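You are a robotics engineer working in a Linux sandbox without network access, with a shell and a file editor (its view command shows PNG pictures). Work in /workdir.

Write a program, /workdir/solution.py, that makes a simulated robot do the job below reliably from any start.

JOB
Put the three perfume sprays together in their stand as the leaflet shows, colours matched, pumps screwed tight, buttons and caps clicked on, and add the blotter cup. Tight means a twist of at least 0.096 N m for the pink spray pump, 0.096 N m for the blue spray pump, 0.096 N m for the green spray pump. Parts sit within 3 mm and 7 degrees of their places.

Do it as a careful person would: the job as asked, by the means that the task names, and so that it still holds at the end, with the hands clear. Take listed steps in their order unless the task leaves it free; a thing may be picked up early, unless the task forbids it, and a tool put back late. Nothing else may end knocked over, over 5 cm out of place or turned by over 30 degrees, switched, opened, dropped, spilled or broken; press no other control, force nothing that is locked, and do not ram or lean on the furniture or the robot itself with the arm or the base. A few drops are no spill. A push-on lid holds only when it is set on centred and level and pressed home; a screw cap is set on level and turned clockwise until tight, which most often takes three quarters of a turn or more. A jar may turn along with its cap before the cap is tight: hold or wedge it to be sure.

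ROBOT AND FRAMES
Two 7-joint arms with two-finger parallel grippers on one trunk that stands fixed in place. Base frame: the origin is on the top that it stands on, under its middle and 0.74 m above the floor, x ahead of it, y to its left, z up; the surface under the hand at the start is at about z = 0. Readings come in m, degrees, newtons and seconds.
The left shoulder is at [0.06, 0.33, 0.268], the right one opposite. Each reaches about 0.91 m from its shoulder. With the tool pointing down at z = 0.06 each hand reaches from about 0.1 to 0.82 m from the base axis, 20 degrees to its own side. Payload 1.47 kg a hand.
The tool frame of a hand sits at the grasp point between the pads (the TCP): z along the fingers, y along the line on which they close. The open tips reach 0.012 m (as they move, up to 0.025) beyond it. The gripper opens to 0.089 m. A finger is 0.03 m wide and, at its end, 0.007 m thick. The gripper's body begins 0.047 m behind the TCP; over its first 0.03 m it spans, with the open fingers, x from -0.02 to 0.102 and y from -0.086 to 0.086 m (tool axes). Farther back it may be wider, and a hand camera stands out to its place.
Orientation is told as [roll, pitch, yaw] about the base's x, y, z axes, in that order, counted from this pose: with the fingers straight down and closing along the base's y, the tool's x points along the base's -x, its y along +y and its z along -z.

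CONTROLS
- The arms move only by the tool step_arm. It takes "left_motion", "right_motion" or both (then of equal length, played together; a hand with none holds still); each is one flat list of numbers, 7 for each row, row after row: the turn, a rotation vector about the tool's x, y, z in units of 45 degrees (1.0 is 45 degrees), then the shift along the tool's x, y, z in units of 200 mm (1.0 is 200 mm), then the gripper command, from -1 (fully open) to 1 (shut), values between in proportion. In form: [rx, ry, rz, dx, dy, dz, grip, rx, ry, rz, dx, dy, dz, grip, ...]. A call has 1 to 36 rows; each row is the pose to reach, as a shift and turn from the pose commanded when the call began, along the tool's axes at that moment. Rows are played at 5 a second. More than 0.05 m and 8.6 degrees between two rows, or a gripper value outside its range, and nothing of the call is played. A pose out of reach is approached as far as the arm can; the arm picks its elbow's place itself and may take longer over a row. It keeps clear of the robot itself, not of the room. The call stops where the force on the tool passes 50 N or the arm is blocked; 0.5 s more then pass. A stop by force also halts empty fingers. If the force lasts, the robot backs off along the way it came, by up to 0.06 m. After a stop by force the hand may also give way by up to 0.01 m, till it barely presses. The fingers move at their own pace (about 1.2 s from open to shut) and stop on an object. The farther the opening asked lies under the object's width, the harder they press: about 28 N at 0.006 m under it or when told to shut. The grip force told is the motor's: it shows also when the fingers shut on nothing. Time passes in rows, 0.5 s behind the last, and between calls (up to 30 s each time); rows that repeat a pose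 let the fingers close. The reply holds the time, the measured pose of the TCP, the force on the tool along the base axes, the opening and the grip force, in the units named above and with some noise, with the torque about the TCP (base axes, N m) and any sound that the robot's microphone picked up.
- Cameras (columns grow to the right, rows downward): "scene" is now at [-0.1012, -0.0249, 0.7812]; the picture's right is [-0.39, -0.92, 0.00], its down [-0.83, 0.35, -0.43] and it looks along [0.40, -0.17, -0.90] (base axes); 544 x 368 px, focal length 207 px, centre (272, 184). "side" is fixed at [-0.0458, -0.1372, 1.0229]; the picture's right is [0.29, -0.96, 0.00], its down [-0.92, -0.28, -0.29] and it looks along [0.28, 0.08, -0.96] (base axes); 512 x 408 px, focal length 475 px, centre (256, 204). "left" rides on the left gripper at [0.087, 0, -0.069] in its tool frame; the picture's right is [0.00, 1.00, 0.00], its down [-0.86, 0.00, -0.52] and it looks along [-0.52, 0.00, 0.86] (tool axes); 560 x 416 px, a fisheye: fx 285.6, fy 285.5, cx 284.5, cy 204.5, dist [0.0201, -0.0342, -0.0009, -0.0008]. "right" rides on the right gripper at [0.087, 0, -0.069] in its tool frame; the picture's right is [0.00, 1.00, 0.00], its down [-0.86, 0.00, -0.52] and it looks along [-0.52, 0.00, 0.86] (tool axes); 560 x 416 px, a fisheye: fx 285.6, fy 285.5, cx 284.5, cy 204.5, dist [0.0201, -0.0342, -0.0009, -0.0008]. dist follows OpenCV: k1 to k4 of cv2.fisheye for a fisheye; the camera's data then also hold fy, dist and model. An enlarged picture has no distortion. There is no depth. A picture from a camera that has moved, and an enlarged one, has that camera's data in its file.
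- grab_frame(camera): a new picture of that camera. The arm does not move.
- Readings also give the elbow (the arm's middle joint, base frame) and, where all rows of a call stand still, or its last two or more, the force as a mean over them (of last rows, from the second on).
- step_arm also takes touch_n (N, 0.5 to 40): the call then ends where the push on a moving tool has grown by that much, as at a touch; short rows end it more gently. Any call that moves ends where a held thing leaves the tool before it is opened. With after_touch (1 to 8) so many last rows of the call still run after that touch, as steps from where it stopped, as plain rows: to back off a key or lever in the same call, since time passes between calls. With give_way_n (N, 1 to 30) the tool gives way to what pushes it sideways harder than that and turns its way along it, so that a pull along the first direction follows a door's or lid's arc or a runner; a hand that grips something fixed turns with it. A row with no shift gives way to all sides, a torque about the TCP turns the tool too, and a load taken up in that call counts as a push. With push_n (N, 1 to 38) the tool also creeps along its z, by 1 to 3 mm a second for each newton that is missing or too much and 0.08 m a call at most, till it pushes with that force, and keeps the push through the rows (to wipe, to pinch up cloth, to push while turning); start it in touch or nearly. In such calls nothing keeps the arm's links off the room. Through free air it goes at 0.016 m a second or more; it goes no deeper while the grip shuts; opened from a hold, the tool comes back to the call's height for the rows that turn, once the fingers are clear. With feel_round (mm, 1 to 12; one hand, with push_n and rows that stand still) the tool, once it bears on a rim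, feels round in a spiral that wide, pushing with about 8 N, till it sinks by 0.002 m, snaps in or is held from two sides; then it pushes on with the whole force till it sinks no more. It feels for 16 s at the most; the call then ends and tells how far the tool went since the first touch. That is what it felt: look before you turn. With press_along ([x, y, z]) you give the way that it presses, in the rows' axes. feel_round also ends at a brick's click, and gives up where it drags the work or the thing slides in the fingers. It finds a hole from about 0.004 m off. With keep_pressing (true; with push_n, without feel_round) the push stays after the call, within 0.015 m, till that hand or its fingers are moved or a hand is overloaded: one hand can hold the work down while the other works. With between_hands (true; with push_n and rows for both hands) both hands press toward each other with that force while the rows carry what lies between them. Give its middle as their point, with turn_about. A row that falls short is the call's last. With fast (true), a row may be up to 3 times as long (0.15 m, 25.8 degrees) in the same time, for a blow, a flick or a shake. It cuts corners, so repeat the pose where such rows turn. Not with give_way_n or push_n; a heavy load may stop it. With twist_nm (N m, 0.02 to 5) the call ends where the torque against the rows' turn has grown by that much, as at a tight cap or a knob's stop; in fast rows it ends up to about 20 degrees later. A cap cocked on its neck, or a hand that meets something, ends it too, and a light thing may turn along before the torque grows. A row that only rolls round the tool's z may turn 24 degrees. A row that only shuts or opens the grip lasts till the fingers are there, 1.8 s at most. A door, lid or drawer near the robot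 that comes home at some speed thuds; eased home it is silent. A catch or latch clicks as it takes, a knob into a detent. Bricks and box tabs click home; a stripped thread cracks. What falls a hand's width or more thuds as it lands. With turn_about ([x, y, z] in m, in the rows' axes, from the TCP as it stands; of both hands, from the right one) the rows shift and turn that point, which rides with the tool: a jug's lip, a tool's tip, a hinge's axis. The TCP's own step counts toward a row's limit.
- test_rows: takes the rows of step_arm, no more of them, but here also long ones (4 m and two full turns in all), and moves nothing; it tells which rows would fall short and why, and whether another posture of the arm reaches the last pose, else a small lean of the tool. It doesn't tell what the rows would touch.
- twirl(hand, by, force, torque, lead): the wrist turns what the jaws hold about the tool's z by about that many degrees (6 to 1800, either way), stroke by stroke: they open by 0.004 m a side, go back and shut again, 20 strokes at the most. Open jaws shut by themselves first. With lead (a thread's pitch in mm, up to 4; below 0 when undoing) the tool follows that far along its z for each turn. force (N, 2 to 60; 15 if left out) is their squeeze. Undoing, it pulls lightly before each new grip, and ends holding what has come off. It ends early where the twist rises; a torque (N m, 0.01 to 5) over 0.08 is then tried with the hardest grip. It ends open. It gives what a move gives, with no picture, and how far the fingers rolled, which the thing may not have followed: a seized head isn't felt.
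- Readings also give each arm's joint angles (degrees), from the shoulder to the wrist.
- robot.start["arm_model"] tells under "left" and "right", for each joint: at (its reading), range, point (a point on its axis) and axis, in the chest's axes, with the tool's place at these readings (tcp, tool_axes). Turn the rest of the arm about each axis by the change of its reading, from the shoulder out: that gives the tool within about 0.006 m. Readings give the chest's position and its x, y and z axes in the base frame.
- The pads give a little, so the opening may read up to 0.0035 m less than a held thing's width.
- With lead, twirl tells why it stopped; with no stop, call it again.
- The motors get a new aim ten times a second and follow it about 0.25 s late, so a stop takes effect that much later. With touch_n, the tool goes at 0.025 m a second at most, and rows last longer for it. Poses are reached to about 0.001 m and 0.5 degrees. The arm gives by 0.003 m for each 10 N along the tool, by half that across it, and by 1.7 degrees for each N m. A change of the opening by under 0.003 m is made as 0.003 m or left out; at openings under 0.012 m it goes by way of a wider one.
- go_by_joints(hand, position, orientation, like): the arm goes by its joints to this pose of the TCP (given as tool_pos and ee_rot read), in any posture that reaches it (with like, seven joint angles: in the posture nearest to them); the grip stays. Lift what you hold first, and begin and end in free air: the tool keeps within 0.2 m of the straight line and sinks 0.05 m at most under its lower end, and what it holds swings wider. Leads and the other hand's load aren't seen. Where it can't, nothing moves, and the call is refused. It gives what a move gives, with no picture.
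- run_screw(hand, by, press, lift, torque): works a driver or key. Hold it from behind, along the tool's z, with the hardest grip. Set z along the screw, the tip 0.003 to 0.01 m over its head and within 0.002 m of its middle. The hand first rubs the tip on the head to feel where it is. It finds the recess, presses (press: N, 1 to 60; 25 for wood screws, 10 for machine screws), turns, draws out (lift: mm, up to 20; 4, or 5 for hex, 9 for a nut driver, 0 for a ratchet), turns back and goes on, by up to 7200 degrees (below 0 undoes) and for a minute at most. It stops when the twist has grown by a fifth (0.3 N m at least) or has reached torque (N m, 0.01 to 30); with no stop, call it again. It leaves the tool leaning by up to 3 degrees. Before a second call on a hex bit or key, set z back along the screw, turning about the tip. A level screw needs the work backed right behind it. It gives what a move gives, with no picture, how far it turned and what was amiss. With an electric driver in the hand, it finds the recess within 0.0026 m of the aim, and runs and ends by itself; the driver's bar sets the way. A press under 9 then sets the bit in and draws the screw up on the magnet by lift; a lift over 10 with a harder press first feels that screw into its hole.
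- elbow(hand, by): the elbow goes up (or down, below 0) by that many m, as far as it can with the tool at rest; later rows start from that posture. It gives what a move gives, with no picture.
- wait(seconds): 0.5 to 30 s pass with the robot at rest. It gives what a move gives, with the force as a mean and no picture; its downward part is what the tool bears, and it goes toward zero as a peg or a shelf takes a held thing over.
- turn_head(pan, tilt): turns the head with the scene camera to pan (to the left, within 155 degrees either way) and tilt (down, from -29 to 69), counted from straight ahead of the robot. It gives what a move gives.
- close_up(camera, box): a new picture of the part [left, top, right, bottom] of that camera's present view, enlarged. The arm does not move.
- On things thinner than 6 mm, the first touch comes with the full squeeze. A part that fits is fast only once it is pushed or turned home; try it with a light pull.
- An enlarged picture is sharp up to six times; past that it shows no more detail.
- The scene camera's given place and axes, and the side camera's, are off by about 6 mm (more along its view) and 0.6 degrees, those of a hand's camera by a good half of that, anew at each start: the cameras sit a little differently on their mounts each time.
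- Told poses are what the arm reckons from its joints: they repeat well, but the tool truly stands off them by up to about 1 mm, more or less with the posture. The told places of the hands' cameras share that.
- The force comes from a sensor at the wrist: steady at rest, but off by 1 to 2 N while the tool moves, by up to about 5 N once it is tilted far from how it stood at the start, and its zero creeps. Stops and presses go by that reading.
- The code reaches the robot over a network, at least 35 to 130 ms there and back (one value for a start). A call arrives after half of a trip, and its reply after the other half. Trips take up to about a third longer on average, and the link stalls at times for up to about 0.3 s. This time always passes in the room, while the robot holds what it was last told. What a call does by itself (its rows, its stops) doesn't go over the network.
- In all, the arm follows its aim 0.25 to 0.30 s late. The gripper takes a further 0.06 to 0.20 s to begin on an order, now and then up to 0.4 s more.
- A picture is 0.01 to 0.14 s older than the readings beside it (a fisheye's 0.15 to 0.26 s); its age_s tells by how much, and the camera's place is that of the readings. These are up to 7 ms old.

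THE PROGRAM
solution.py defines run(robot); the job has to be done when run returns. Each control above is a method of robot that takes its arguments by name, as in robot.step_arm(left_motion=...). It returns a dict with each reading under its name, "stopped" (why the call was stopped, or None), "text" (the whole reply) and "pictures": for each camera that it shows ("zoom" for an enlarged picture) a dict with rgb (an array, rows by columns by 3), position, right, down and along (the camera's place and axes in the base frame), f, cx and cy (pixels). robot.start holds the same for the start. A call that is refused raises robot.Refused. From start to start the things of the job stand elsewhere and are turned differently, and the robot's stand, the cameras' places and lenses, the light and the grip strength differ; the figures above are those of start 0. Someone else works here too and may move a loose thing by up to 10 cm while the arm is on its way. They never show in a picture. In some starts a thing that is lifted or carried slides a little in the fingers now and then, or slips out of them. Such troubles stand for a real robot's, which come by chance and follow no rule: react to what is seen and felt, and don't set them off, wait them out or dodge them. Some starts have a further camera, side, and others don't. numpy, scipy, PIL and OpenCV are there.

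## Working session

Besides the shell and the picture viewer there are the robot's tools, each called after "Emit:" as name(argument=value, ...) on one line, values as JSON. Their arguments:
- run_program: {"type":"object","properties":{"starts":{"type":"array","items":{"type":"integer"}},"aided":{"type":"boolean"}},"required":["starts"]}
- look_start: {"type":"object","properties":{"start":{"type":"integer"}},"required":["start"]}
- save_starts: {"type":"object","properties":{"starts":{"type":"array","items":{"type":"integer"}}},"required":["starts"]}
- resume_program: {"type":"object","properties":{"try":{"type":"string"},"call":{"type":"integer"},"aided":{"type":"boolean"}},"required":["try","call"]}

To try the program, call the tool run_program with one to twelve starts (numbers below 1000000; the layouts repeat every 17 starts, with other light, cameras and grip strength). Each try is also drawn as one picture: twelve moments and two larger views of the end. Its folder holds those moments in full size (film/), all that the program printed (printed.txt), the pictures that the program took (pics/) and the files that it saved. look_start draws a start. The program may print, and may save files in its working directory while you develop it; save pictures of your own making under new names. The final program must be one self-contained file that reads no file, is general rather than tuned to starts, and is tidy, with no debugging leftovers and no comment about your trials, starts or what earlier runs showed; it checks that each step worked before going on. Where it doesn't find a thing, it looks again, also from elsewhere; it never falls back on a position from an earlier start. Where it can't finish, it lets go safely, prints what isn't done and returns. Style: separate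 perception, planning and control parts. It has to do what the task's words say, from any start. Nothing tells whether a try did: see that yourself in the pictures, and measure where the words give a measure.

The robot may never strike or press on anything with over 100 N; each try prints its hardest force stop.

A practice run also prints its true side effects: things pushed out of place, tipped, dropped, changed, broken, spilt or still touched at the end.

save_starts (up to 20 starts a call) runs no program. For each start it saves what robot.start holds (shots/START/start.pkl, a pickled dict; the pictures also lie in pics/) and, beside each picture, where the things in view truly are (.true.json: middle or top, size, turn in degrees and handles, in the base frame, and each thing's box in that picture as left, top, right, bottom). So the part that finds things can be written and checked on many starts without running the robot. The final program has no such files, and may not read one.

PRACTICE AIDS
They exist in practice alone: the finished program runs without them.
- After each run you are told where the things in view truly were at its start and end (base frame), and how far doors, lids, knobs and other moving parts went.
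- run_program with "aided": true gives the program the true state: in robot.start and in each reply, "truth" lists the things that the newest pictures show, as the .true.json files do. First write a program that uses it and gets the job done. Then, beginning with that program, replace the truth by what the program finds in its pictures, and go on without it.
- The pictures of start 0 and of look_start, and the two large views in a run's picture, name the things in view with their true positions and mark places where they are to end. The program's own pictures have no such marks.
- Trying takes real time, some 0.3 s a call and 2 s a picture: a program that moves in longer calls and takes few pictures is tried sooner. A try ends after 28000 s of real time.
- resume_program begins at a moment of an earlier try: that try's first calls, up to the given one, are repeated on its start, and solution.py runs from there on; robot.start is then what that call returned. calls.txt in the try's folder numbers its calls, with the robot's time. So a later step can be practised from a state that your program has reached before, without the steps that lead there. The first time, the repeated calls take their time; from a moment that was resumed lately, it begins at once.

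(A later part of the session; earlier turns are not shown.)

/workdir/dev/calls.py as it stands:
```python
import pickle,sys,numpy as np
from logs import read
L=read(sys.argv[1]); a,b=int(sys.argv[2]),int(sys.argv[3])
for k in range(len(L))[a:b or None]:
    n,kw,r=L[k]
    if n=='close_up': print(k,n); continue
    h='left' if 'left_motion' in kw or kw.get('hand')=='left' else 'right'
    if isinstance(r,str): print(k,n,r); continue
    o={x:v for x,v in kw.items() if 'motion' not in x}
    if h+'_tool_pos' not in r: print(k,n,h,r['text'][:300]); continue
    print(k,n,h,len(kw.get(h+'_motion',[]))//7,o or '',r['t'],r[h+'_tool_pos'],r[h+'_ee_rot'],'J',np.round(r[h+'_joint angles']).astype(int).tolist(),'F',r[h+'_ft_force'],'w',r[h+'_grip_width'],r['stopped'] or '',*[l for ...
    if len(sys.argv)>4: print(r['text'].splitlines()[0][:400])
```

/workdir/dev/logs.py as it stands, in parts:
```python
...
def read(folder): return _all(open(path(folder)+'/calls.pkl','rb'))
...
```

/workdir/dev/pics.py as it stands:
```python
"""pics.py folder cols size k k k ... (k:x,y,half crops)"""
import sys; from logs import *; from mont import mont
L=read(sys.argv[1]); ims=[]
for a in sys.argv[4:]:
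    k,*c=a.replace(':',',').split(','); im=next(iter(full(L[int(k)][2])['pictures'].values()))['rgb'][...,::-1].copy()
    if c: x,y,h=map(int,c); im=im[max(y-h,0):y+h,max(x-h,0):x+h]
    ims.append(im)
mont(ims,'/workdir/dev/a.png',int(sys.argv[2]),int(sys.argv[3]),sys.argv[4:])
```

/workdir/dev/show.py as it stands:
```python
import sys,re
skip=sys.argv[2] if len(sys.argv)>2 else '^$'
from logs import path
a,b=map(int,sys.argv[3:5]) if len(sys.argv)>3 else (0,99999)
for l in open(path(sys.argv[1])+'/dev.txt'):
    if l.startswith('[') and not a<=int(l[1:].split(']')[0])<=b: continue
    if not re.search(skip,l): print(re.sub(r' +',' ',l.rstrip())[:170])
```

Emit:
run_program(starts=[26,27,30,31], aided=true)

```text
start 26: the program ran to its end; ended at 1515 s after 862 calls; force stops 0; side effects: none; picture: runs/048_start26/film.png
truly, at the start (base frame, m): marble perfume stand middle [0.306, -0.109, 0.014], turned -84.0 degrees; pink perfume bottle middle [0.426, -0.096, 0.031], turned 60.0 degrees; blue perfume bottle middle [0.324, 0.08, 0.031], turned 57.0 degrees; green perfume bottle middle [0.22, -0.106, 0.031], turned -89.0 degrees; blotter cup middle [0.186, -0.343, 0.042], turned -33.0 degrees; pink spray pump middle [0.31, -0.467, 0.012], turned 127.0 degrees; pink spray button middle [0.396, 0.031, 0.007], turned 137.0 degrees; pink spray cap middle [0.223, 0.06, 0.014], turned -52.0 degrees; blue spray pump middle [0.243, -0.171, 0.012], turned -32.0 degrees; blue spray button middle [0.258, 0.165, 0.007], turned -103.0 degrees; blue spray cap middle [0.373, 0.211, 0.014], turned -148.0 degrees; green spray pump middle [0.41, -0.261, 0.012], turned 107.0 degrees; green spray button middle [0.424, -0.185, 0.007], turned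 7.0 degrees; green spray cap middle [0.311, 0.187, 0.014], turned -63.0 degrees; powder brush middle [0.445, -0.517, 0.034], turned -90.0 degrees; pump holder middle [0.32, -0.29, 0.025], turned -90.0 degrees
truly, at the end (base frame, m): marble perfume stand middle [0.306, -0.109, 0.014], turned -84.0 degrees; pink perfume bottle middle [0.296, -0.016, 0.043], turned 96.0 degrees; blue perfume bottle middle [0.303, -0.078, 0.043], turned 96.0 degrees; green perfume bottle middle [0.309, -0.139, 0.043], turned -84.0 degrees; blotter cup middle [0.316, -0.202, 0.054], turned -117.0 degrees; pink spray pump middle [0.296, -0.016, 0.062], turned 108.0 degrees; pink spray button middle [0.296, -0.016, 0.092], turned 128.0 degrees; pink spray cap middle [0.296, -0.016, 0.091], turned -62.0 degrees; blue spray pump middle [0.303, -0.078, 0.062], turned 27.0 degrees; blue spray button middle [0.303, -0.078, 0.092], turned -128.0 degrees; blue spray cap middle [0.303, -0.078, 0.091], turned -157.0 degrees; green spray pump middle [0.309, -0.139, 0.062], turned -9.0 degrees; green spray button middle [0.309, -0.139, 0.092], turned 7.0 degrees; green spray cap middle [0.309, -0.139, 0.091], turned -87.0 degrees; stepped side middle [0.215, 0.67, 0.083], turned -90.0 degrees; stepped side middle [0.215, 0.625, 0.083], turned -90.0 degrees

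start 27: the program ran to its end; ended at 1370 s after 882 calls; force stops 0; side effects: none; picture: runs/048_start27/film.png
truly, at the start (base frame, m): marble perfume stand middle [0.314, -0.054, 0.014], turned 11.0 degrees; pink perfume bottle middle [0.182, 0.234, 0.031], turned 88.0 degrees; blue perfume bottle middle [0.372, 0.114, 0.031], turned -65.0 degrees; green perfume bottle middle [0.384, 0.191, 0.031], turned 91.0 degrees; blotter cup middle [0.145, -0.194, 0.042], turned 73.0 degrees; pink spray pump middle [0.211, -0.449, 0.012], turned -41.0 degrees; pink spray button middle [0.118, -0.066, 0.007], turned -55.0 degrees; pink spray cap middle [0.409, 0.044, 0.014], turned -124.0 degrees; blue spray pump middle [0.41, -0.181, 0.012], turned -51.0 degrees; blue spray button middle [0.148, 0.121, 0.007], turned -100.0 degrees; blue spray cap middle [0.212, -0.225, 0.014], turned 16.0 degrees; green spray pump middle [0.345, -0.267, 0.012], turned -11.0 degrees; green spray button middle [0.256, -0.223, 0.007], turned -84.0 degrees; green spray cap middle [0.141, -0.025, 0.014], turned -50.0 degrees; perfume spray leaflet middle [0.59, -0.078, 0.133], turned -91.0 degrees; pump holder middle [0.244, -0.333, 0.025], turned -80.0 degrees
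truly, at the end (base frame, m): marble perfume stand middle [0.314, -0.054, 0.014], turned 11.0 degrees; pink perfume bottle middle [0.223, -0.072, 0.043], turned -169.0 degrees; blue perfume bottle middle [0.283, -0.06, 0.043], turned -169.0 degrees; green perfume bottle middle [0.344, -0.048, 0.043], turned 11.0 degrees; blotter cup middle [0.405, -0.036, 0.054], turned 145.0 degrees; pink spray pump middle [0.223, -0.072, 0.062], turned -31.0 degrees; pink spray button middle [0.223, -0.072, 0.092], turned 44.0 degrees; pink spray cap middle [0.223, -0.072, 0.091], turned -128.0 degrees; blue spray pump middle [0.283, -0.06, 0.062], turned 101.0 degrees; blue spray button middle [0.283, -0.06, 0.092], turned -123.0 degrees; blue spray cap middle [0.283, -0.06, 0.091], turned 12.0 degrees; green spray pump middle [0.344, -0.048, 0.062], turned 125.0 degrees; green spray button middle [0.344, -0.048, 0.092], turned -103.0 degrees; green spray cap middle [0.344, -0.048, 0.091], turned 51.0 degrees; stepped side middle [0.215, 0.62, 0.083], turned -90.0 degrees; stepped side middle [0.215, 0.575, 0.083], turned -90.0 degrees

start 30: the program ran to its end; ended at 1375 s after 804 calls; force stops 0; side effects: none; picture: runs/048_start30/film.png
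truly, at the start (base frame, m): marble perfume stand middle [0.325, -0.095, 0.014], turned -90.0 degrees; pink perfume bottle middle [0.32, 0.073, 0.031], turned 83.0 degrees; blue perfume bottle middle [0.216, -0.112, 0.031], turned -25.0 degrees; green perfume bottle middle [0.147, -0.141, 0.031], turned -165.0 degrees; blotter cup middle [0.201, -0.183, 0.042], turned 90.0 degrees; pink spray pump middle [0.182, -0.272, 0.012], turned -70.0 degrees; pink spray button middle [0.191, 0.149, 0.007], turned -7.0 degrees; pink spray cap middle [0.403, 0.174, 0.014], turned 61.0 degrees; blue spray pump middle [0.408, -0.034, 0.012], turned 39.0 degrees; blue spray button middle [0.088, 0.034, 0.007], turned 34.0 degrees; blue spray cap middle [0.559, 0.132, 0.014], turned 53.0 degrees; green spray pump middle [0.147, -0.046, 0.012], turned -89.0 degrees; green spray button middle [0.204, 0.003, 0.007], turned -174.0 degrees; green spray cap middle [0.082, 0.12, 0.014], turned -148.0 degrees; perfume spray leaflet middle [0.578, -0.16, 0.133], turned -97.0 degrees; pump holder middle [0.32, -0.29, 0.025], turned -90.0 degrees
truly, at the end (base frame, m): marble perfume stand middle [0.325, -0.095, 0.014], turned -90.0 degrees; pink perfume bottle middle [0.325, -0.002, 0.043], turned 91.0 degrees; blue perfume bottle middle [0.325, -0.064, 0.043], turned -90.0 degrees; green perfume bottle middle [0.325, -0.126, 0.043], turned -89.0 degrees; blotter cup middle [0.326, -0.188, 0.054], turned 105.0 degrees; pink spray pump middle [0.325, -0.002, 0.062], turned 13.0 degrees; pink spray button middle [0.325, -0.002, 0.093], turned -31.0 degrees; pink spray cap middle [0.325, -0.002, 0.091], turned 45.0 degrees; blue spray pump middle [0.325, -0.064, 0.062], turned 48.0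 degrees; blue spray button middle [0.325, -0.064, 0.093], turned 48.0 degrees; blue spray cap middle [0.325, -0.064, 0.091], turned 52.0 degrees; green spray pump middle [0.325, -0.126, 0.062], turned 41.0 degrees; green spray button middle [0.325, -0.126, 0.092], turned 171.0 degrees; green spray cap middle [0.325, -0.126, 0.091], turned -102.0 degrees; stepped side middle [0.215, 0.67, 0.083], turned -90.0 degrees; stepped side middle [0.215, 0.625, 0.083], turned -90.0 degrees

start 31: the program ran to its end; ended at 1304 s after 852 calls; force stops 1, the hardest at 50 N; side effects: none; picture: runs/048_start31/film.png
truly, at the start (base frame, m): marble perfume stand middle [0.325, 0.005, 0.014], turned -90.0 degrees; pink perfume bottle middle [0.298, 0.21, 0.031], turned -48.0 degrees; blue perfume bottle middle [0.317, 0.296, 0.031], turned 152.0 degrees; green perfume bottle middle [0.167, 0.12, 0.031], turned -138.0 degrees; blotter cup middle [0.437, -0.065, 0.042], turned 88.0 degrees; pink spray pump middle [0.224, -0.056, 0.012], turned 85.0 degrees; pink spray button middle [0.261, -0.003, 0.007], turned -175.0 degrees; pink spray cap middle [0.182, 0.221, 0.014], turned -40.0 degrees; blue spray pump middle [0.428, 0.07, 0.012], turned -108.0 degrees; blue spray button middle [0.401, 0.143, 0.007], turned 86.0 degrees; blue spray cap middle [0.44, 0.169, 0.014], turned 18.0 degrees; green spray pump middle [0.433, -0.273, 0.012], turned -174.0 degrees; green spray button middle [0.209, -0.138, 0.007], turned 25.0 degrees; green spray cap middle [0.239, 0.039, 0.014], turned 179.0 degrees; perfume spray leaflet middle [0.588, 0.06, 0.133], turned -88.0 degrees; pump holder middle [0.32, -0.19, 0.025], turned -90.0 degrees
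truly, at the end (base frame, m): marble perfume stand middle [0.325, 0.005, 0.014], turned -90.0 degrees; pink perfume bottle middle [0.325, 0.098, 0.043], turned -90.0 degrees; blue perfume bottle middle [0.325, 0.036, 0.043], turned 91.0 degrees; green perfume bottle middle [0.326, -0.026, 0.043], turned -90.0 degrees; blotter cup middle [0.325, -0.087, 0.054], turned 13.0 degrees; pink spray pump middle [0.325, 0.098, 0.062], turned -140.0 degrees; pink spray button middle [0.325, 0.098, 0.092], turned -49.0 degrees; pink spray cap middle [0.325, 0.098, 0.091], turned -70.0 degrees; blue spray pump middle [0.325, 0.036, 0.062], turned 48.0 degrees; blue spray button middle [0.325, 0.036, 0.092], turned 100.0 degrees; blue spray cap middle [0.325, 0.036, 0.091], turned -103.0 degrees; green spray pump middle [0.326, -0.026, 0.062], turned -105.0 degrees; green spray button middle [0.325, -0.025, 0.093], turned 46.0 degrees; green spray cap middle [0.326, -0.026, 0.091], turned 148.0 degrees; stepped side middle [0.215, 0.725, 0.083], turned -90.0 degrees; tester stand sign middle [0.215, 0.68, 0.039], turned -180.0 degrees
```

```bash
cd /workdir && cat > dev/ov.sh <<'E'
for d in runs/$1_start*; do echo == $d; tail -3 $d/printed.txt; grep -E "Trouble|VETO|REFOUND|Stopped|real s|CHANGED|Not done|All parts" $d/dev.txt | cut -c1-130; done
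E
sh dev/ov.sh 048; grep -n -i "50 N\|passed\|force stop" runs/048_start31/calls.txt | cut -c1-300
```

```text
== runs/048_start26
[274]   hold w24.1 CHANGED [0.0,0.0,-1.3] 0.0 truth-belief [-0.0,0.5,1.0] tilt 0 vs 0
[317] Trouble: the pink pump is not seen where it was.
[360] REFOUND pink pump [ 0.307 -0.408  0.012] [-0.43  0.9  -0.  ] ([0.307, -0.408, 0.012], 90)
[823]   VETO [True, False] row 22: the arm is stretched; short by 0.061 m and 2.0 degrees; anothe
[862] All parts are fitted.
[862] real s 3028 cpu 320 MB 730 {'step_arm': 1570, 'test_rows': 254, 'close_up': 308, 'go_by_joints': 89, 'twirl': 440}
== runs/048_start27
[354] Trouble: the pink pump is 4 mm and 0 degrees off where it was.
[433] Trouble: the blue pump is 6 mm and 1 degrees off where it was.
[482] Trouble: the green pump is not seen where it was.
[514] REFOUND green pump [ 0.304 -0.221  0.012] [ 0.95 -0.31 -0.  ] ([0.304, -0.221, 0.012], 90)
[882] All parts are fitted.
[882] real s 2820 cpu 196 MB 729 {'step_arm': 1604, 'test_rows': 204, 'close_up': 270, 'go_by_joints': 49, 'twirl': 446}
== runs/048_start30
[335] Trouble: the pink pump is 4 mm and 0 degrees off where it was.
[804] All parts are fitted.
[804] real s 2730 cpu 223 MB 722 {'step_arm': 1460, 'test_rows': 209, 'close_up': 266, 'go_by_joints': 60, 'twirl': 468}
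== runs/048_start31
[325] Trouble: the part slipped out of the right hand.
[368] REFOUND pink pump [0.184 0.007 0.012] [ 0.65  0.76 -0.  ] ([0.185, 0.007, 0.012], 90)
[390]   VETO [True, False] row 30: the arm is stretched; short by 0.02 m and 4.0 degrees; another
[464] Trouble: the blue pump is 5 mm and 0 degrees off where it was.
[510]   VETO [True, False] row 21: the arm is stretched; short by 0.03 m and 5.0 degrees; another
[852] All parts are fitted.
[852] real s 2644 cpu 170 MB 746 {'step_arm': 1498, 'test_rows': 171, 'close_up': 267, 'go_by_joints': 44, 'twirl': 457}
```

```bash
cd /workdir && export PYTHONPATH=dev:$PYTHONPATH OMP_NUM_THREADS=1 && cat > dev/stops.py <<'E'
import sys,collections,re
from logs import read
for f in sys.argv[1:]:
    L=read(f); c=collections.defaultdict(list)
    for k,(n,kw,r) in enumerate(L):
        if isinstance(r,str): c[r[:100]].append(k); continue
        if r.get('stopped'): c[re.sub(r'[-\d.]+','#',r['stopped'])[:150].replace('left','H').replace('right','H')].append(k)
        for l in r['text'].splitlines():
            if l.startswith('heard'): c[re.sub(r'[-\d.]+','#',l)[:80]].append(k)
    print('==',f)
    for s,k in c.items(): print(len(k),k[:8],s)
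E
python3 dev/stops.py runs/048_start31
```

```text
== runs/048_start31
8 [260, 284, 310, 419, 735, 770, 801, 835] stopped in row # (H hand): the force on the tool changed by as much as was asked; the commanded pose now lies on the row's line, as far along as t
1 [325] stopped in row # (H hand): the held thing H the tool; the commanded pose is now the measured one
3 [434, 502, 555] the twist at the wrist rose to the torque asked for
5 [538, 581, 612, 645, 684] stopped in row # (H hand): the force on the tool changed by as much as was asked; the commanded pose now lies on the row's line, as far along as th
1 [621] stopped in row # (H hand): the force on the tool passed its limit at # N (the readings are from after the stop); the commanded pose is now the meas
6 [621, 658, 701, 743, 776, 808] heard: snap
```

```bash
cd /workdir && export PYTHONPATH=dev:$PYTHONPATH OMP_NUM_THREADS=1 && python3 dev/calls.py runs/048_start31 578 626 | cut -c1-230; python3 dev/show.py runs/048_start31 'xxxx' 560 630 | cut -c1-200
```

```text
578 close_up
579 close_up
580 step_arm left 3  960.9 [0.3248, 0.0985, 0.1227] [0.0, 0.1, 135.2] J [18, -14, 23, 150, 8, 44, -10] F [0.0, 0.1, -0.1] w 0.0129 
581 step_arm left 6 {'touch_n': 3.0} 962.1 [0.3256, 0.0981, 0.12] [-0.1, -0.1, 134.9] J [18, -14, 23, 150, 8, 43, -10] F [-0.5, 0.1, 0.3] w 0.0129 stopped in row 3 (left hand): the force on the tool changed by as much as was asked
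582 step_arm left 2  963.1 [0.3255, 0.0981, 0.12] [-0.1, -0.1, 134.9] J [18, -14, 23, 150, 8, 43, -10] F [-0.4, 0.1, 0.2] w 0.0129 
583 step_arm left 3  964.3 [0.3255, 0.0977, 0.1196] [-0.1, -0.1, 134.9] J [18, -14, 23, 150, 8, 43, -10] F [-0.9, 0.8, 3.8] w 0.0129 
584 step_arm left 3  965.5 [0.3258, 0.0978, 0.1187] [-0.1, 0.1, 134.8] J [18, -14, 23, 150, 8, 43, -10] F [-1.6, 0.8, 7.6] w 0.0129 
585 step_arm left 3  966.6 [0.3253, 0.0979, 0.1183] [-0.1, 0.2, 134.8] J [18, -14, 23, 150, 8, 42, -10] F [-1.6, -0.4, 10.3] w 0.0129 
586 step_arm left 5  968.2 [0.3251, 0.0979, 0.1184] [-0.1, -0.1, 134.9] J [18, -14, 23, 150, 8, 43, -10] F [0.0, 0.1, 0.0] w 0.0129 
587 step_arm left 2  969.2 [0.3251, 0.0979, 0.1184] [-0.1, -0.1, 134.9] J [18, -14, 23, 150, 8, 43, -10] F [0.0, 0.1, -0.1] w 0.0129 
588 step_arm left 3  970.4 [0.3253, 0.0979, 0.1184] [-0.1, 0.0, 134.9] J [18, -14, 23, 150, 8, 43, -10] F [-0.4, 0.5, 5.6] w 0.0129 
589 step_arm left 3  971.6 [0.3252, 0.0979, 0.1183] [-0.2, 0.2, 134.9] J [18, -14, 23, 150, 8, 43, -10] F [-0.2, 1.1, 9.5] w 0.0129 
590 step_arm left 3  972.8 [0.3251, 0.098, 0.1179] [-0.2, 0.4, 134.9] J [18, -14, 23, 150, 8, 42, -10] F [-0.1, 0.9, 14.3] w 0.0129 
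591 step_arm left 3  974.0 [0.3249, 0.098, 0.1179] [-0.2, 0.7, 134.9] J [18, -14, 23, 151, 8, 42, -10] F [-0.1, 0.1, 17.7] w 0.0129 
592 step_arm left 3  975.1 [0.3249, 0.098, 0.1167] [-0.2, 0.9, 134.9] J [18, -14, 23, 151, 8, 41, -10] F [0.6, -0.8, 19.4] w 0.0129 
593 step_arm left 3  976.3 [0.325, 0.098, 0.1162] [-0.3, 0.9, 134.9] J [18, -14, 23, 151, 8, 41, -10] F [-1.1, 0.4, 23.6] w 0.0129 
594 step_arm left 3  977.5 [0.3247, 0.0981, 0.1148] [-0.3, 1.3, 134.9] J [18, -14, 23, 151, 8, 40, -10] F [2.4, -1.1, 23.5] w 0.0129 
595 step_arm left 3  978.7 [0.3248, 0.0984, 0.1123] [-0.3, 1.1, 134.8] J [18, -14, 23, 151, 8, 40, -10] F [0.0, -1.0, 24.1] w 0.0129 
596 step_arm left 3  979.9 [0.3245, 0.0984, 0.1104] [-0.4, 1.2, 134.9] J [18, -13, 24, 152, 8, 40, -10] F [0.9, 1.4, 26.1] w 0.0129 
597 step_arm left 5  981.5 [0.3242, 0.0985, 0.1106] [-0.1, 0.9, 135.0] J [18, -13, 23, 152, 8, 40, -10] F [-0.5, 0.3, 0.3] w 0.0129 
598 step_arm left 2  982.9 [0.3242, 0.0985, 0.1105] [-0.1, 0.9, 135.0] J [18, -13, 23, 152, 8, 40, -10] F [-0.4, 0.1, 0.1] w 0.0269 
599 step_arm left 7  984.8 [0.3241, 0.0976, 0.1706] [-0.1, 1.0, 135.0] J [19, -21, 21, 146, 9, 52, -11] F [-0.2, 0.3, -0.3] w 0.0269 
600 close_up
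601 test_rows left every row is in reach
602 test_rows left every row is in reach
603 step_arm left 7  987.6 [0.3252, 0.0981, 0.1872] [-0.1, 0.1, 134.9] J [19, -22, 21, 144, 9, 56, -11] F [0.0, 0.3, 0.0] w 0.0 
604 close_up
605 test_rows left every row is in reach
606 step_arm left 7  989.8 [0.3252, 0.0981, 0.1872] [-0.1, 0.1, 134.9] J [19, -22, 21, 144, 9, 56, -11] F [0.0, 0.3, 0.0] w 0.0 
607 close_up
608 step_arm left 11 {'touch_n': 4.0} 992.7 [0.3248, 0.098, 0.1463] [0.1, -0.2, 134.9] J [19, -17, 22, 148, 8, 49, -11] F [-0.6, 0.1, 0.1] w 0.0 
609 close_up
610 step_arm left 6 {'touch_n': 4.0} 994.6 [0.3247, 0.098, 0.1311] [0.1, -0.2, 134.9] J [19, -15, 23, 149, 8, 46, -10] F [0.1, 0.0, -0.2] w 0.0 
611 close_up
612 step_arm left 8 {'touch_n': 4.0} 996.4 [0.3254, 0.0972, 0.127] [0.1, -0.2, 134.9] J [19, -14, 23, 149, 8, 45, -10] F [-0.1, -0.1, 0.5] w 0.0 stopped in row 5 (left hand): the force on the tool changed by as much as was asked; 
613 step_arm left 2  997.4 [0.3244, 0.0983, 0.1273] [0.1, -0.2, 134.9] J [19, -15, 23, 149, 8, 45, -10] F [-0.2, -0.1, 0.8] w 0.0 
614 step_arm left 3  998.5 [0.3251, 0.0972, 0.1268] [0.0, 0.0, 134.9] J [19, -15, 23, 149, 8, 44, -10] F [0.2, -0.2, 4.9] w 0.0 
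615 step_arm left 3  999.7 [0.3253, 0.0974, 0.1267] [0.0, 0.2, 134.9] J [19, -15, 23, 150, 8, 44, -10] F [0.2, -0.9, 8.3] w 0.0 
616 step_arm left 3  1000.9 [0.3253, 0.0974, 0.1266] [-0.1, 0.3, 134.9] J [19, -15, 23, 150, 8, 44, -10] F [-0.2, 0.1, 12.1] w 0.0 
617 step_arm left 3  1002.1 [0.3255, 0.0974, 0.1265] [0.0, 0.4, 134.9] J [19, -15, 23, 150, 8, 44, -10] F [-2.8, 0.1, 18.6] w 0.0 
618 step_arm left 3  1003.3 [0.3252, 0.0974, 0.1264] [-0.2, 0.7, 134.9] J [19, -15, 23, 150, 8, 44, -10] F [-1.0, 1.3, 21.4] w 0.0 
619 step_arm left 3  1004.5 [0.325, 0.0974, 0.1263] [-0.2, 0.9, 134.9] J [19, -15, 23, 150, 8, 43, -10] F [-0.7, 0.4, 24.4] w 0.0 
620 step_arm left 3  1005.6 [0.3247, 0.0976, 0.1259] [-0.2, 1.2, 134.9] J [19, -15, 23, 150, 8, 43, -10] F [-0.9, 0.2, 29.2] w 0.0 
621 step_arm left 3  1006.7 [0.3247, 0.0979, 0.1231] [-0.2, 1.0, 135.0] J [19, -15, 23, 150, 8, 43, -10] F [-0.7, 0.6, 2.5] w 0.0 stopped in row 3 (left hand): the force on the tool passed its limit at 50 N (the readings are from 
622 step_arm left 5  1008.2 [0.3247, 0.0979, 0.1231] [-0.2, 1.0, 135.0] J [19, -15, 23, 150, 8, 43, -10] F [-0.8, 0.7, 2.6] w 0.0 
623 step_arm left 7  1010.2 [0.324, 0.0978, 0.1824] [-0.2, 1.1, 134.9] J [20, -22, 21, 145, 9, 55, -11] F [-0.3, -0.1, -0.3] w 0.0 
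624 close_up
625 test_rows left every row is in reach
[564] meas pink button a1.00/70 [-0.1,0.1,-0.5]
[566] meas pink button a1.00/70 [-0.0,0.1,-0.5]
[568] meas pink button a0.95/70 [-0.0,0.1,-0.5]
[570] hold w12.9 truth-belief [0.0,0.0,0.5] tilt 0 vs 0
[572] hold w12.9 truth-belief [-0.4,0.1,-0.0] tilt 0 vs 0
[576] meas pink pump a0.89/102 [0.1,0.1,-0.6]
[578] meas pink pump a0.90/81 [0.1,0.1,-0.6]
[579] hold w12.9 truth-belief [-0.2,-0.1,-0.2] tilt 0 vs 0
[579] AIM error [0.1,0.0]
[581] feel True short by [0.5,-0.6,9.2] F [-0.4 0.3 0.3]
[586] push 10.0 10.2 over floor 1.1
[597] push 42.0 25.5 over floor -1.2
[600] insp pink button 1.00 1.00 1.00 [0.0,-0.0,5.1] err [0.0,-0.2,0.5]
[600] VISIT pink button left c0.0 tilt0 cam-45 o0 e1 l1
[604] insp pink button 1.00 1.00 1.00 [0.0,-0.0,4.6] err [0.0,-0.2,0.0]
[607] meas pink button a1.00/34 [0.1,0.1,0.0]
[609] meas pink button a1.00/19 [0.1,-0.1,0.0]
[611] meas pink button a0.00/0 [0.1,-0.1,0.0]
[612] feel True short by [0.7,0.4,6.9] F [0. 0.1 0.5]
[622] push 42.0 28.4 over floor 4.0 snap
[624] insp pink button 1.00 1.00 1.00 [0.0,-0.0,0.0] err [0.0,-0.2,-0.6]
[624] PLAN blue button left 1.4 fam0/0 w13 u0 v5 to[0.325 0.036 0.085] | c0.0 tilt0 cam-60 o27 e1 l1 | c0.4 tilt0 cam-45 o27 e1 l1 t None
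[629] meas blue button a0.93/70 [-0.2,-0.7,-0.5]
```

Emit:
run_program(starts=[32,33,41,24], aided=true)

```text
start 32: the program ran to its end; ended at 1197 s after 733 calls; force stops 0; side effects: none; picture: runs/049_start32/film.png
truly, at the start (base frame, m): marble perfume stand middle [0.31, -0.01, 0.014], turned 1.0 degrees; pink perfume bottle middle [0.122, 0.193, 0.031], turned 38.0 degrees; blue perfume bottle middle [0.389, 0.279, 0.031], turned -98.0 degrees; green perfume bottle middle [0.423, 0.086, 0.031], turned 71.0 degrees; blotter cup middle [0.343, -0.279, 0.042], turned -107.0 degrees; pink spray pump middle [0.342, -0.16, 0.012], turned 114.0 degrees; pink spray button middle [0.395, -0.1, 0.007], turned 50.0 degrees; pink spray cap middle [0.321, 0.16, 0.014], turned 35.0 degrees; blue spray pump middle [0.27, -0.119, 0.012], turned 113.0 degrees; blue spray button middle [0.167, 0.196, 0.007], turned -172.0 degrees; blue spray cap middle [0.409, 0.164, 0.014], turned -128.0 degrees; green spray pump middle [0.406, -0.12, 0.012], turned -98.0 degrees; green spray button middle [0.243, 0.195, 0.007], turned 153.0 degrees; green spray cap middle [0.255, 0.099, 0.014], turned -167.0 degrees; pump holder middle [0.338, -0.204, 0.025], turned -88.0 degrees; perfume spray leaflet middle [0.59, 0.076, 0.133], turned -83.0 degrees
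truly, at the end (base frame, m): marble perfume stand middle [0.31, -0.01, 0.014], turned 1.0 degrees; pink perfume bottle middle [0.217, -0.011, 0.043], turned -180.0 degrees; blue perfume bottle middle [0.279, -0.01, 0.043], turned -179.0 degrees; green perfume bottle middle [0.341, -0.009, 0.043], turned 2.0 degrees; blotter cup middle [0.403, -0.009, 0.054], turned 163.0 degrees; pink spray pump middle [0.217, -0.011, 0.062], turned -58.0 degrees; pink spray button middle [0.217, -0.011, 0.092], turned 80.0 degrees; pink spray cap middle [0.217, -0.011, 0.091], turned 36.0 degrees; blue spray pump middle [0.279, -0.01, 0.062], turned 55.0 degrees; blue spray button middle [0.279, -0.01, 0.092], turned -121.0 degrees; blue spray cap middle [0.279, -0.01, 0.091], turned -142.0 degrees; green spray pump middle [0.341, -0.009, 0.062], turned 107.0 degrees; green spray button middle [0.341, -0.009, 0.092], turned 123.0 degrees; green spray cap middle [0.341, -0.009, 0.091], turned 179.0 degrees; stepped side middle [0.215, 0.725, 0.083], turned -90.0 degrees; stepped side middle [0.215, 0.77, 0.083], turned -90.0 degrees

start 33: the program ran to its end; ended at 848 s after 677 calls; force stops 0; side effects: none; picture: runs/049_start33/film.png
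truly, at the start (base frame, m): marble perfume stand middle [0.318, 0.002, 0.014], turned -88.0 degrees; pink perfume bottle middle [0.172, 0.192, 0.031], turned -6.0 degrees; blue perfume bottle middle [0.44, 0.153, 0.031], turned -173.0 degrees; green perfume bottle middle [0.426, 0.101, 0.031], turned -42.0 degrees; blotter cup middle [0.303, -0.292, 0.042], turned 160.0 degrees; pink spray pump middle [0.325, -0.36, 0.012], turned 73.0 degrees; pink spray button middle [0.09, -0.168, 0.007], turned -151.0 degrees; pink spray cap middle [0.123, 0.021, 0.014], turned -142.0 degrees; blue spray pump middle [0.219, -0.08, 0.012], turned -6.0 degrees; blue spray button middle [0.191, 0.115, 0.007], turned -136.0 degrees; blue spray cap middle [0.205, 0.374, 0.014], turned 172.0 degrees; green spray pump middle [0.155, -0.157, 0.012], turned -80.0 degrees; green spray button middle [0.25, -0.282, 0.007], turned 109.0 degrees; green spray cap middle [0.394, 0.244, 0.014], turned -73.0 degrees; powder brush middle [0.445, -0.417, 0.034], turned -90.0 degrees; orange eyeshadow pan middle [0.372, -0.384, 0.008], turned -90.0 degrees
truly, at the end (base frame, m): marble perfume stand middle [0.318, 0.002, 0.014], turned -88.0 degrees; pink perfume bottle middle [0.315, 0.095, 0.043], turned 92.0 degrees; blue perfume bottle middle [0.316, 0.033, 0.043], turned 92.0 degrees; green perfume bottle middle [0.319, -0.029, 0.043], turned -88.0 degrees; blotter cup middle [0.303, -0.292, 0.042], turned 160.0 degrees; pink spray pump middle [0.313, 0.094, 0.07], turned 41.0 degrees; pink spray button middle [0.09, -0.168, 0.007], turned -151.0 degrees; pink spray cap middle [0.123, 0.021, 0.014], turned -142.0 degrees; blue spray pump middle [0.219, -0.08, 0.012], turned -6.0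 degrees; blue spray button middle [0.191, 0.115, 0.007], turned -136.0 degrees; blue spray cap middle [0.205, 0.374, 0.014], turned 172.0 degrees; green spray pump middle [0.155, -0.157, 0.012], turned -80.0 degrees; green spray button middle [0.25, -0.282, 0.007], turned 109.0 degrees; green spray cap middle [0.394, 0.244, 0.014], turned -73.0 degrees; stepped side middle [0.215, 0.725, 0.083], turned -90.0 degrees; stepped side middle [0.215, 0.77, 0.083], turned -90.0 degrees

start 41: the program ran to its end; ended at 1363 s after 807 calls; force stops 0; side effects: none; picture: runs/049_start41/film.png
truly, at the start (base frame, m): marble perfume stand middle [0.325, -0.095, 0.014], turned -90.0 degrees; pink perfume bottle middle [0.363, 0.089, 0.031], turned -7.0 degrees; blue perfume bottle middle [0.481, 0.133, 0.031], turned 143.0 degrees; green perfume bottle middle [0.408, -0.186, 0.031], turned 47.0 degrees; blotter cup middle [0.143, -0.128, 0.042], turned -88.0 degrees; pink spray pump middle [0.172, -0.331, 0.012], turned 147.0 degrees; pink spray button middle [0.368, 0.146, 0.007], turned -115.0 degrees; pink spray cap middle [0.175, -0.043, 0.014], turned -84.0 degrees; blue spray pump middle [0.245, -0.103, 0.012], turned -25.0 degrees; blue spray button middle [0.401, -0.132, 0.007], turned 96.0 degrees; blue spray cap middle [0.282, 0.194, 0.014], turned 175.0 degrees; green spray pump middle [0.396, -0.04, 0.012], turned -59.0 degrees; green spray button middle [0.313, 0.061, 0.007], turned -57.0 degrees; green spray cap middle [0.464, 0.031, 0.014], turned -176.0 degrees; pump holder middle [0.32, -0.29, 0.025], turned -90.0 degrees; perfume spray leaflet middle [0.614, -0.128, 0.133], turned -90.0 degrees
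truly, at the end (base frame, m): marble perfume stand middle [0.325, -0.095, 0.014], turned -90.0 degrees; pink perfume bottle middle [0.325, -0.002, 0.043], turned -90.0 degrees; blue perfume bottle middle [0.325, -0.064, 0.043], turned 90.0 degrees; green perfume bottle middle [0.325, -0.126, 0.043], turned 90.0 degrees; blotter cup middle [0.326, -0.188, 0.054], turned -72.0 degrees; pink spray pump middle [0.325, -0.002, 0.062], turned 27.0 degrees; pink spray button middle [0.325, -0.002, 0.092], turned -128.0 degrees; pink spray cap middle [0.325, -0.002, 0.091], turned -53.0 degrees; blue spray pump middle [0.325, -0.064, 0.062], turned 12.0 degrees; blue spray button middle [0.325, -0.064, 0.092], turned 65.0 degrees; blue spray cap middle [0.325, -0.064, 0.091], turned 160.0 degrees; green spray pump middle [0.325, -0.126, 0.062], turned 1.0 degrees; green spray button middle [0.325, -0.126, 0.092], turned -72.0 degrees; green spray cap middle [0.325, -0.126, 0.091], turned 94.0 degrees; stepped side middle [0.215, 0.67, 0.083], turned -90.0 degrees; stepped side middle [0.215, 0.625, 0.083], turned -90.0 degrees

start 24: the program ran to its end; ended at 1586 s after 898 calls; force stops 0; side effects: none; picture: runs/049_start24/film.png
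truly, at the start (base frame, m): marble perfume stand middle [0.325, -0.095, 0.014], turned -90.0 degrees; pink perfume bottle middle [0.363, 0.089, 0.031], turned -7.0 degrees; blue perfume bottle middle [0.481, 0.133, 0.031], turned 143.0 degrees; green perfume bottle middle [0.408, -0.186, 0.031], turned 47.0 degrees; blotter cup middle [0.143, -0.128, 0.042], turned -88.0 degrees; pink spray pump middle [0.172, -0.331, 0.012], turned 147.0 degrees; pink spray button middle [0.368, 0.146, 0.007], turned -115.0 degrees; pink spray cap middle [0.175, -0.043, 0.014], turned -84.0 degrees; blue spray pump middle [0.245, -0.103, 0.012], turned -25.0 degrees; blue spray button middle [0.401, -0.132, 0.007], turned 96.0 degrees; blue spray cap middle [0.282, 0.194, 0.014], turned 175.0 degrees; green spray pump middle [0.396, -0.04, 0.012], turned -59.0 degrees; green spray button middle [0.313, 0.061, 0.007], turned -57.0 degrees; green spray cap middle [0.464, 0.031, 0.014], turned -176.0 degrees; pump holder middle [0.32, -0.29, 0.025], turned -90.0 degrees; perfume spray leaflet middle [0.614, -0.128, 0.133], turned -90.0 degrees
truly, at the end (base frame, m): marble perfume stand middle [0.325, -0.095, 0.014], turned -90.0 degrees; pink perfume bottle middle [0.325, -0.002, 0.043], turned -90.0 degrees; blue perfume bottle middle [0.325, -0.064, 0.043], turned 90.0 degrees; green perfume bottle middle [0.325, -0.126, 0.043], turned 91.0 degrees; blotter cup middle [0.326, -0.188, 0.054], turned -71.0 degrees; pink spray pump middle [0.325, -0.002, 0.062], turned 24.0 degrees; pink spray button middle [0.325, -0.002, 0.093], turned -130.0 degrees; pink spray cap middle [0.325, -0.002, 0.091], turned -51.0 degrees; blue spray pump middle [0.325, -0.064, 0.062], turned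 -1.0 degrees; blue spray button middle [0.325, -0.064, 0.092], turned 66.0 degrees; blue spray cap middle [0.325, -0.064, 0.091], turned 160.0 degrees; green spray pump middle [0.325, -0.126, 0.062], turned 39.0 degrees; green spray button middle [0.325, -0.126, 0.092], turned -70.0 degrees; green spray cap middle [0.325, -0.126, 0.091], turned 80.0 degrees; stepped side middle [0.215, 0.67, 0.083], turned -90.0 degrees; stepped side middle [0.215, 0.625, 0.083], turned -90.0 degrees
```

```bash
cd /workdir && export PYTHONPATH=dev:$PYTHONPATH OMP_NUM_THREADS=1; sh dev/ov.sh 049; python3 dev/show.py runs/049_start33 'xxxx' 320 680 | cut -c1-210
```

```text
== runs/049_start24
[354] Trouble: the pink pump is not seen where it was.
[394] REFOUND pink pump [0.514 0.26  0.018] [-0.85  0.26 -0.45] ([0.513, 0.26, 0.018], 118)
[510] Trouble: the blue pump is 6 mm and 0 degrees off where it was.
[876]   hold w33.1 CHANGED [0.0,-0.0,-4.4] 0.0 truth-belief [0.3,-0.8,0.6] tilt 0 vs 0
[898] All parts are fitted.
[898] real s 2472 cpu 265 MB 734 {'step_arm': 1303, 'test_rows': 209, 'close_up': 279, 'go_by_joints': 65, 'twirl': 336}
== runs/049_start32
[696]   VETO [True, False] row 21: the arm is stretched; short by 0.01 m and 1.0 degrees; another
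[733] All parts are fitted.
[733] real s 2002 cpu 180 MB 762 {'step_arm': 999, 'test_rows': 159, 'go_by_joints': 31, 'close_up': 244, 'twirl': 373}
== runs/049_start33
[323]   hold w23.9 CHANGED [0.0,0.0,1.2] 0.0 truth-belief [0.4,-0.8,-1.1] tilt 0 vs 0
[352] Trouble: the pink pump is not seen where it was.
[405] REFOUND pink pump [ 0.324 -0.358  0.012] [-0.96  0.29 -0.  ] ([0.325, -0.36, 0.012], 90)
[464] Trouble: the pink pump is not seen on its seat.
[672] Stopped: the pink pump is nowhere to be seen.
[677] Not done: pink pump, blue pump, green pump, pink button, blue button, green button, pink cap, blue cap, green cap, cup
[677] real s 1458 cpu 193 MB 768 {'step_arm': 792, 'test_rows': 146, 'close_up': 257, 'go_by_joints': 54}
== runs/049_start41
[420] Trouble: the blue pump is 4 mm and 0 degrees off where it was.
[490] Trouble: the green pump is 5 mm and 1 degrees off where it was.
[807] All parts are fitted.
[807] real s 2149 cpu 233 MB 734 {'step_arm': 1107, 'test_rows': 165, 'close_up': 240, 'go_by_joints': 51, 'twirl': 350}
[321] hold w23.9 truth-belief [1.0,-1.7,0.5] tilt 0 vs 0
[323] hold w23.9 CHANGED [0.0,0.0,1.2] 0.0 truth-belief [0.4,-0.8,-1.1] tilt 0 vs 0
[326] meas stand a1.00/85 [0.2,0.1,0.0]
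[328] meas stand a0.98/75 [0.2,0.2,0.0]
[329] hold w23.9 truth-belief [-0.4,-0.9,-0.2] tilt 1 vs 0
[329] AIM error [-0.1,-0.6]
[331] feel True short by [-0.3,-0.1,14.5] F [ 0.2 -0.1 -0.7]
[340] push 10.0 11.3 over floor 0.2
[343] insp green bottle 0.83 0.83 0.83 [0.0,0.0,0.0] err [-0.6,0.2,-0.5]
[343] PLAN pink pump right 7.1 fam2/-90 w3 u-26 v6 to[0.28 0.228 0.012] | c3.0 tilt15 cam-17 o9 e1 l1 | c0.1 tilt0 cam30 o17 e1 l1 t None
[348] meas pink pump a0.98/117 [-0.1,-1.5,0.1]
[350] meas pink pump a0.89/85 [-0.1,-1.4,0.1]
[352] Trouble: the pink pump is not seen where it was.
[405] REFOUND pink pump [ 0.324 -0.358 0.012] [-0.96 0.29 -0. ] ([0.325, -0.36, 0.012], 90)
[405] PLAN pink pump right 6.6 fam2/-90 w3 u-26 v6 to[0.28 0.228 0.012] | c2.5 tilt15 cam-17 o9 e1 l1 | c0.1 tilt0 cam30 o17 e1 l1 t None
[411] meas pink pump a0.98/119 [-1.0,-1.1,0.1]
[413] meas pink pump a0.88/90 [-1.0,-1.0,0.1]
[415] meas pink pump a0.50/86 [-1.0,-1.0,0.1]
[417] hold w2.8 truth-belief [1.0,1.4,-0.0] tilt 90 vs 90
[419] hold w2.8 truth-belief [1.3,0.0,-0.5] tilt 90 vs 90
[423] hold w2.8 truth-belief [0.8,0.6,0.8] tilt 90 vs 90
[427] feel False short by [-0.1,0.0,-0.4] F [ 0.2 -0.2 -0.3]
[429] PLAN pink pump right 5.2 fam0/-30 w24 u-6 v3 to[0.314 0.095 0.07 ] | c2.7 tilt60 cam30 o38 e1 l1 | c1.1 tilt30 cam32 o38 e1 l1 t 509.0
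[435] meas pink pump a0.96/182 [-1.6,0.3,0.1]
[437] meas pink pump a0.96/183 [-1.5,0.2,0.1]
[439] meas pink pump a0.93/186 [-1.3,0.2,0.1]
[441] hold w23.7 truth-belief [1.3,-0.3,-0.1] tilt 90 vs 90
[443] hold w23.7 truth-belief [1.2,0.3,-0.8] tilt 90 vs 90
[447] meas stand a0.99/119 [-1.7,-0.6,0.0]
[449] meas stand a0.97/66 [-1.6,-0.6,0.0]
[450] hold w23.7 truth-belief [-1.7,0.2,0.2] tilt 0 vs 0
[450] AIM error [-3.4,-0.5]
[452] feel True short by [0.0,-0.4,4.5] F [0. 0.4 0.2]
[457] push 10.0 10.4 over floor 3.5
[460] insp pink pump 0.30 0.56 0.62 [0.0,-0.0,7.0] err [1.0,1.2,-1.5]
[460] VISIT pink pump right c0.2 tilt0 cam62 o38 e1 l1
[464] Trouble: the pink pump is not seen on its seat.
[465] VISIT pink pump right c0.2 tilt0 cam62 o38 e1 l1
[469] VISIT pink pump right c0.2 tilt0 cam17 o38 e1 l1
[672] Stopped: the pink pump is nowhere to be seen.
[677] Not done: pink pump, blue pump, green pump, pink button, blue button, green button, pink cap, blue cap, green cap, cup
[677] real s 1458 cpu 193 MB 768 {'step_arm': 792, 'test_rows': 146, 'close_up': 257, 'go_by_joints': 54}
```

```bash
cd /workdir && export PYTHONPATH=dev:$PYTHONPATH OMP_NUM_THREADS=1 && python3 dev/show.py runs/049_start33 'xxxx' 0 320 | cut -c1-190; python3 dev/pics.py runs/049_start33 4 400 352 415 449 450 460 464 468 472
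```

```text
[249] PLAN pink bottle right 0.4 fam0/0 w24 u0 v3 to[0.314 0.095 0.012] | c0.2 tilt0 cam-6 o38 e1 l1 | c0.2 tilt0 cam92 o38 e1 l1 t None
[255] meas pink bottle a0.99/70 [-2.3,-1.4,-0.5]
[257] meas pink bottle a1.00/65 [-2.2,-1.5,-0.5]
[259] meas pink bottle a0.87/75 [-2.2,-1.5,-0.5]
[261] hold w23.9 truth-belief [2.2,1.6,0.5] tilt 0 vs 0
[263] hold w23.9 truth-belief [2.1,1.5,-0.4] tilt 0 vs 0
[267] meas stand a1.00/74 [0.5,-0.0,0.0]
[269] meas stand a0.99/62 [0.6,0.1,0.0]
[270] hold w23.9 truth-belief [0.5,-0.3,-0.2] tilt 1 vs 0
[270] AIM error [1.2,-0.1]
[272] feel True short by [0.1,0.2,1.0] F [-1.1 -0.9 2.4]
[275] insp pink bottle 0.84 0.84 0.84 [0.0,0.0,0.0] err [-1.0,0.2,-0.5]
[275] PLAN blue bottle right 0.4 fam0/0 w24 u3 v3 to[0.316 0.033 0.012] | c0.3 tilt0 cam-172 o38 e1 l1 | c0.0 tilt0 cam92 o38 e1 l1 t None
[281] meas blue bottle a0.98/70 [-2.5,1.5,-0.5]
[283] meas blue bottle a0.91/65 [-2.5,1.4,-0.5]
[285] meas blue bottle a0.89/74 [-2.7,1.4,-0.5]
[287] hold w23.9 truth-belief [2.7,-1.6,0.5] tilt 0 vs 0
[289] hold w23.9 truth-belief [1.8,-1.8,-0.0] tilt 0 vs 0
[293] meas stand a1.00/89 [0.9,0.1,0.0]
[295] meas stand a0.99/98 [1.1,0.0,0.0]
[296] hold w23.9 truth-belief [-0.1,0.4,1.2] tilt 0 vs 0
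[296] AIM error [1.0,0.4]
[299] feel True short by [0.3,0.6,15.3] F [-0.2 -0.3 -0.3]
[307] push 10.0 2.7 over floor -0.6
[310] insp blue bottle 0.81 0.79 0.79 [0.0,0.0,0.0] err [0.2,0.2,-0.5]
[310] PLAN green bottle right 0.1 fam0/0 w24 u0 v3 to[ 0.318 -0.029 0.012] | c0.1 tilt0 cam138 o38 e1 l1 | c0.0 tilt0 cam92 o38 e1 l1 t None
[315] meas green bottle a1.00/70 [-0.1,1.5,-0.5]
[317] meas green bottle a0.99/65 [-0.2,1.4,-0.5]
[319] meas green bottle a0.78/75 [-0.3,1.4,-0.5]Traceback (most recent call last):
  File "/workdir/dev/pics.py", line 5, in <module>
    k,*c=a.replace(':',',').split(','); im=next(iter(full(L[int(k)][2])['pictures'].values()))['rgb'][...,::-1].copy()
                                           ~~~~^^^^^^^^^^^^^^^^^^^^^^^^^^^^^^^^^^^^^^^^^^^^^^^
StopIteration
```

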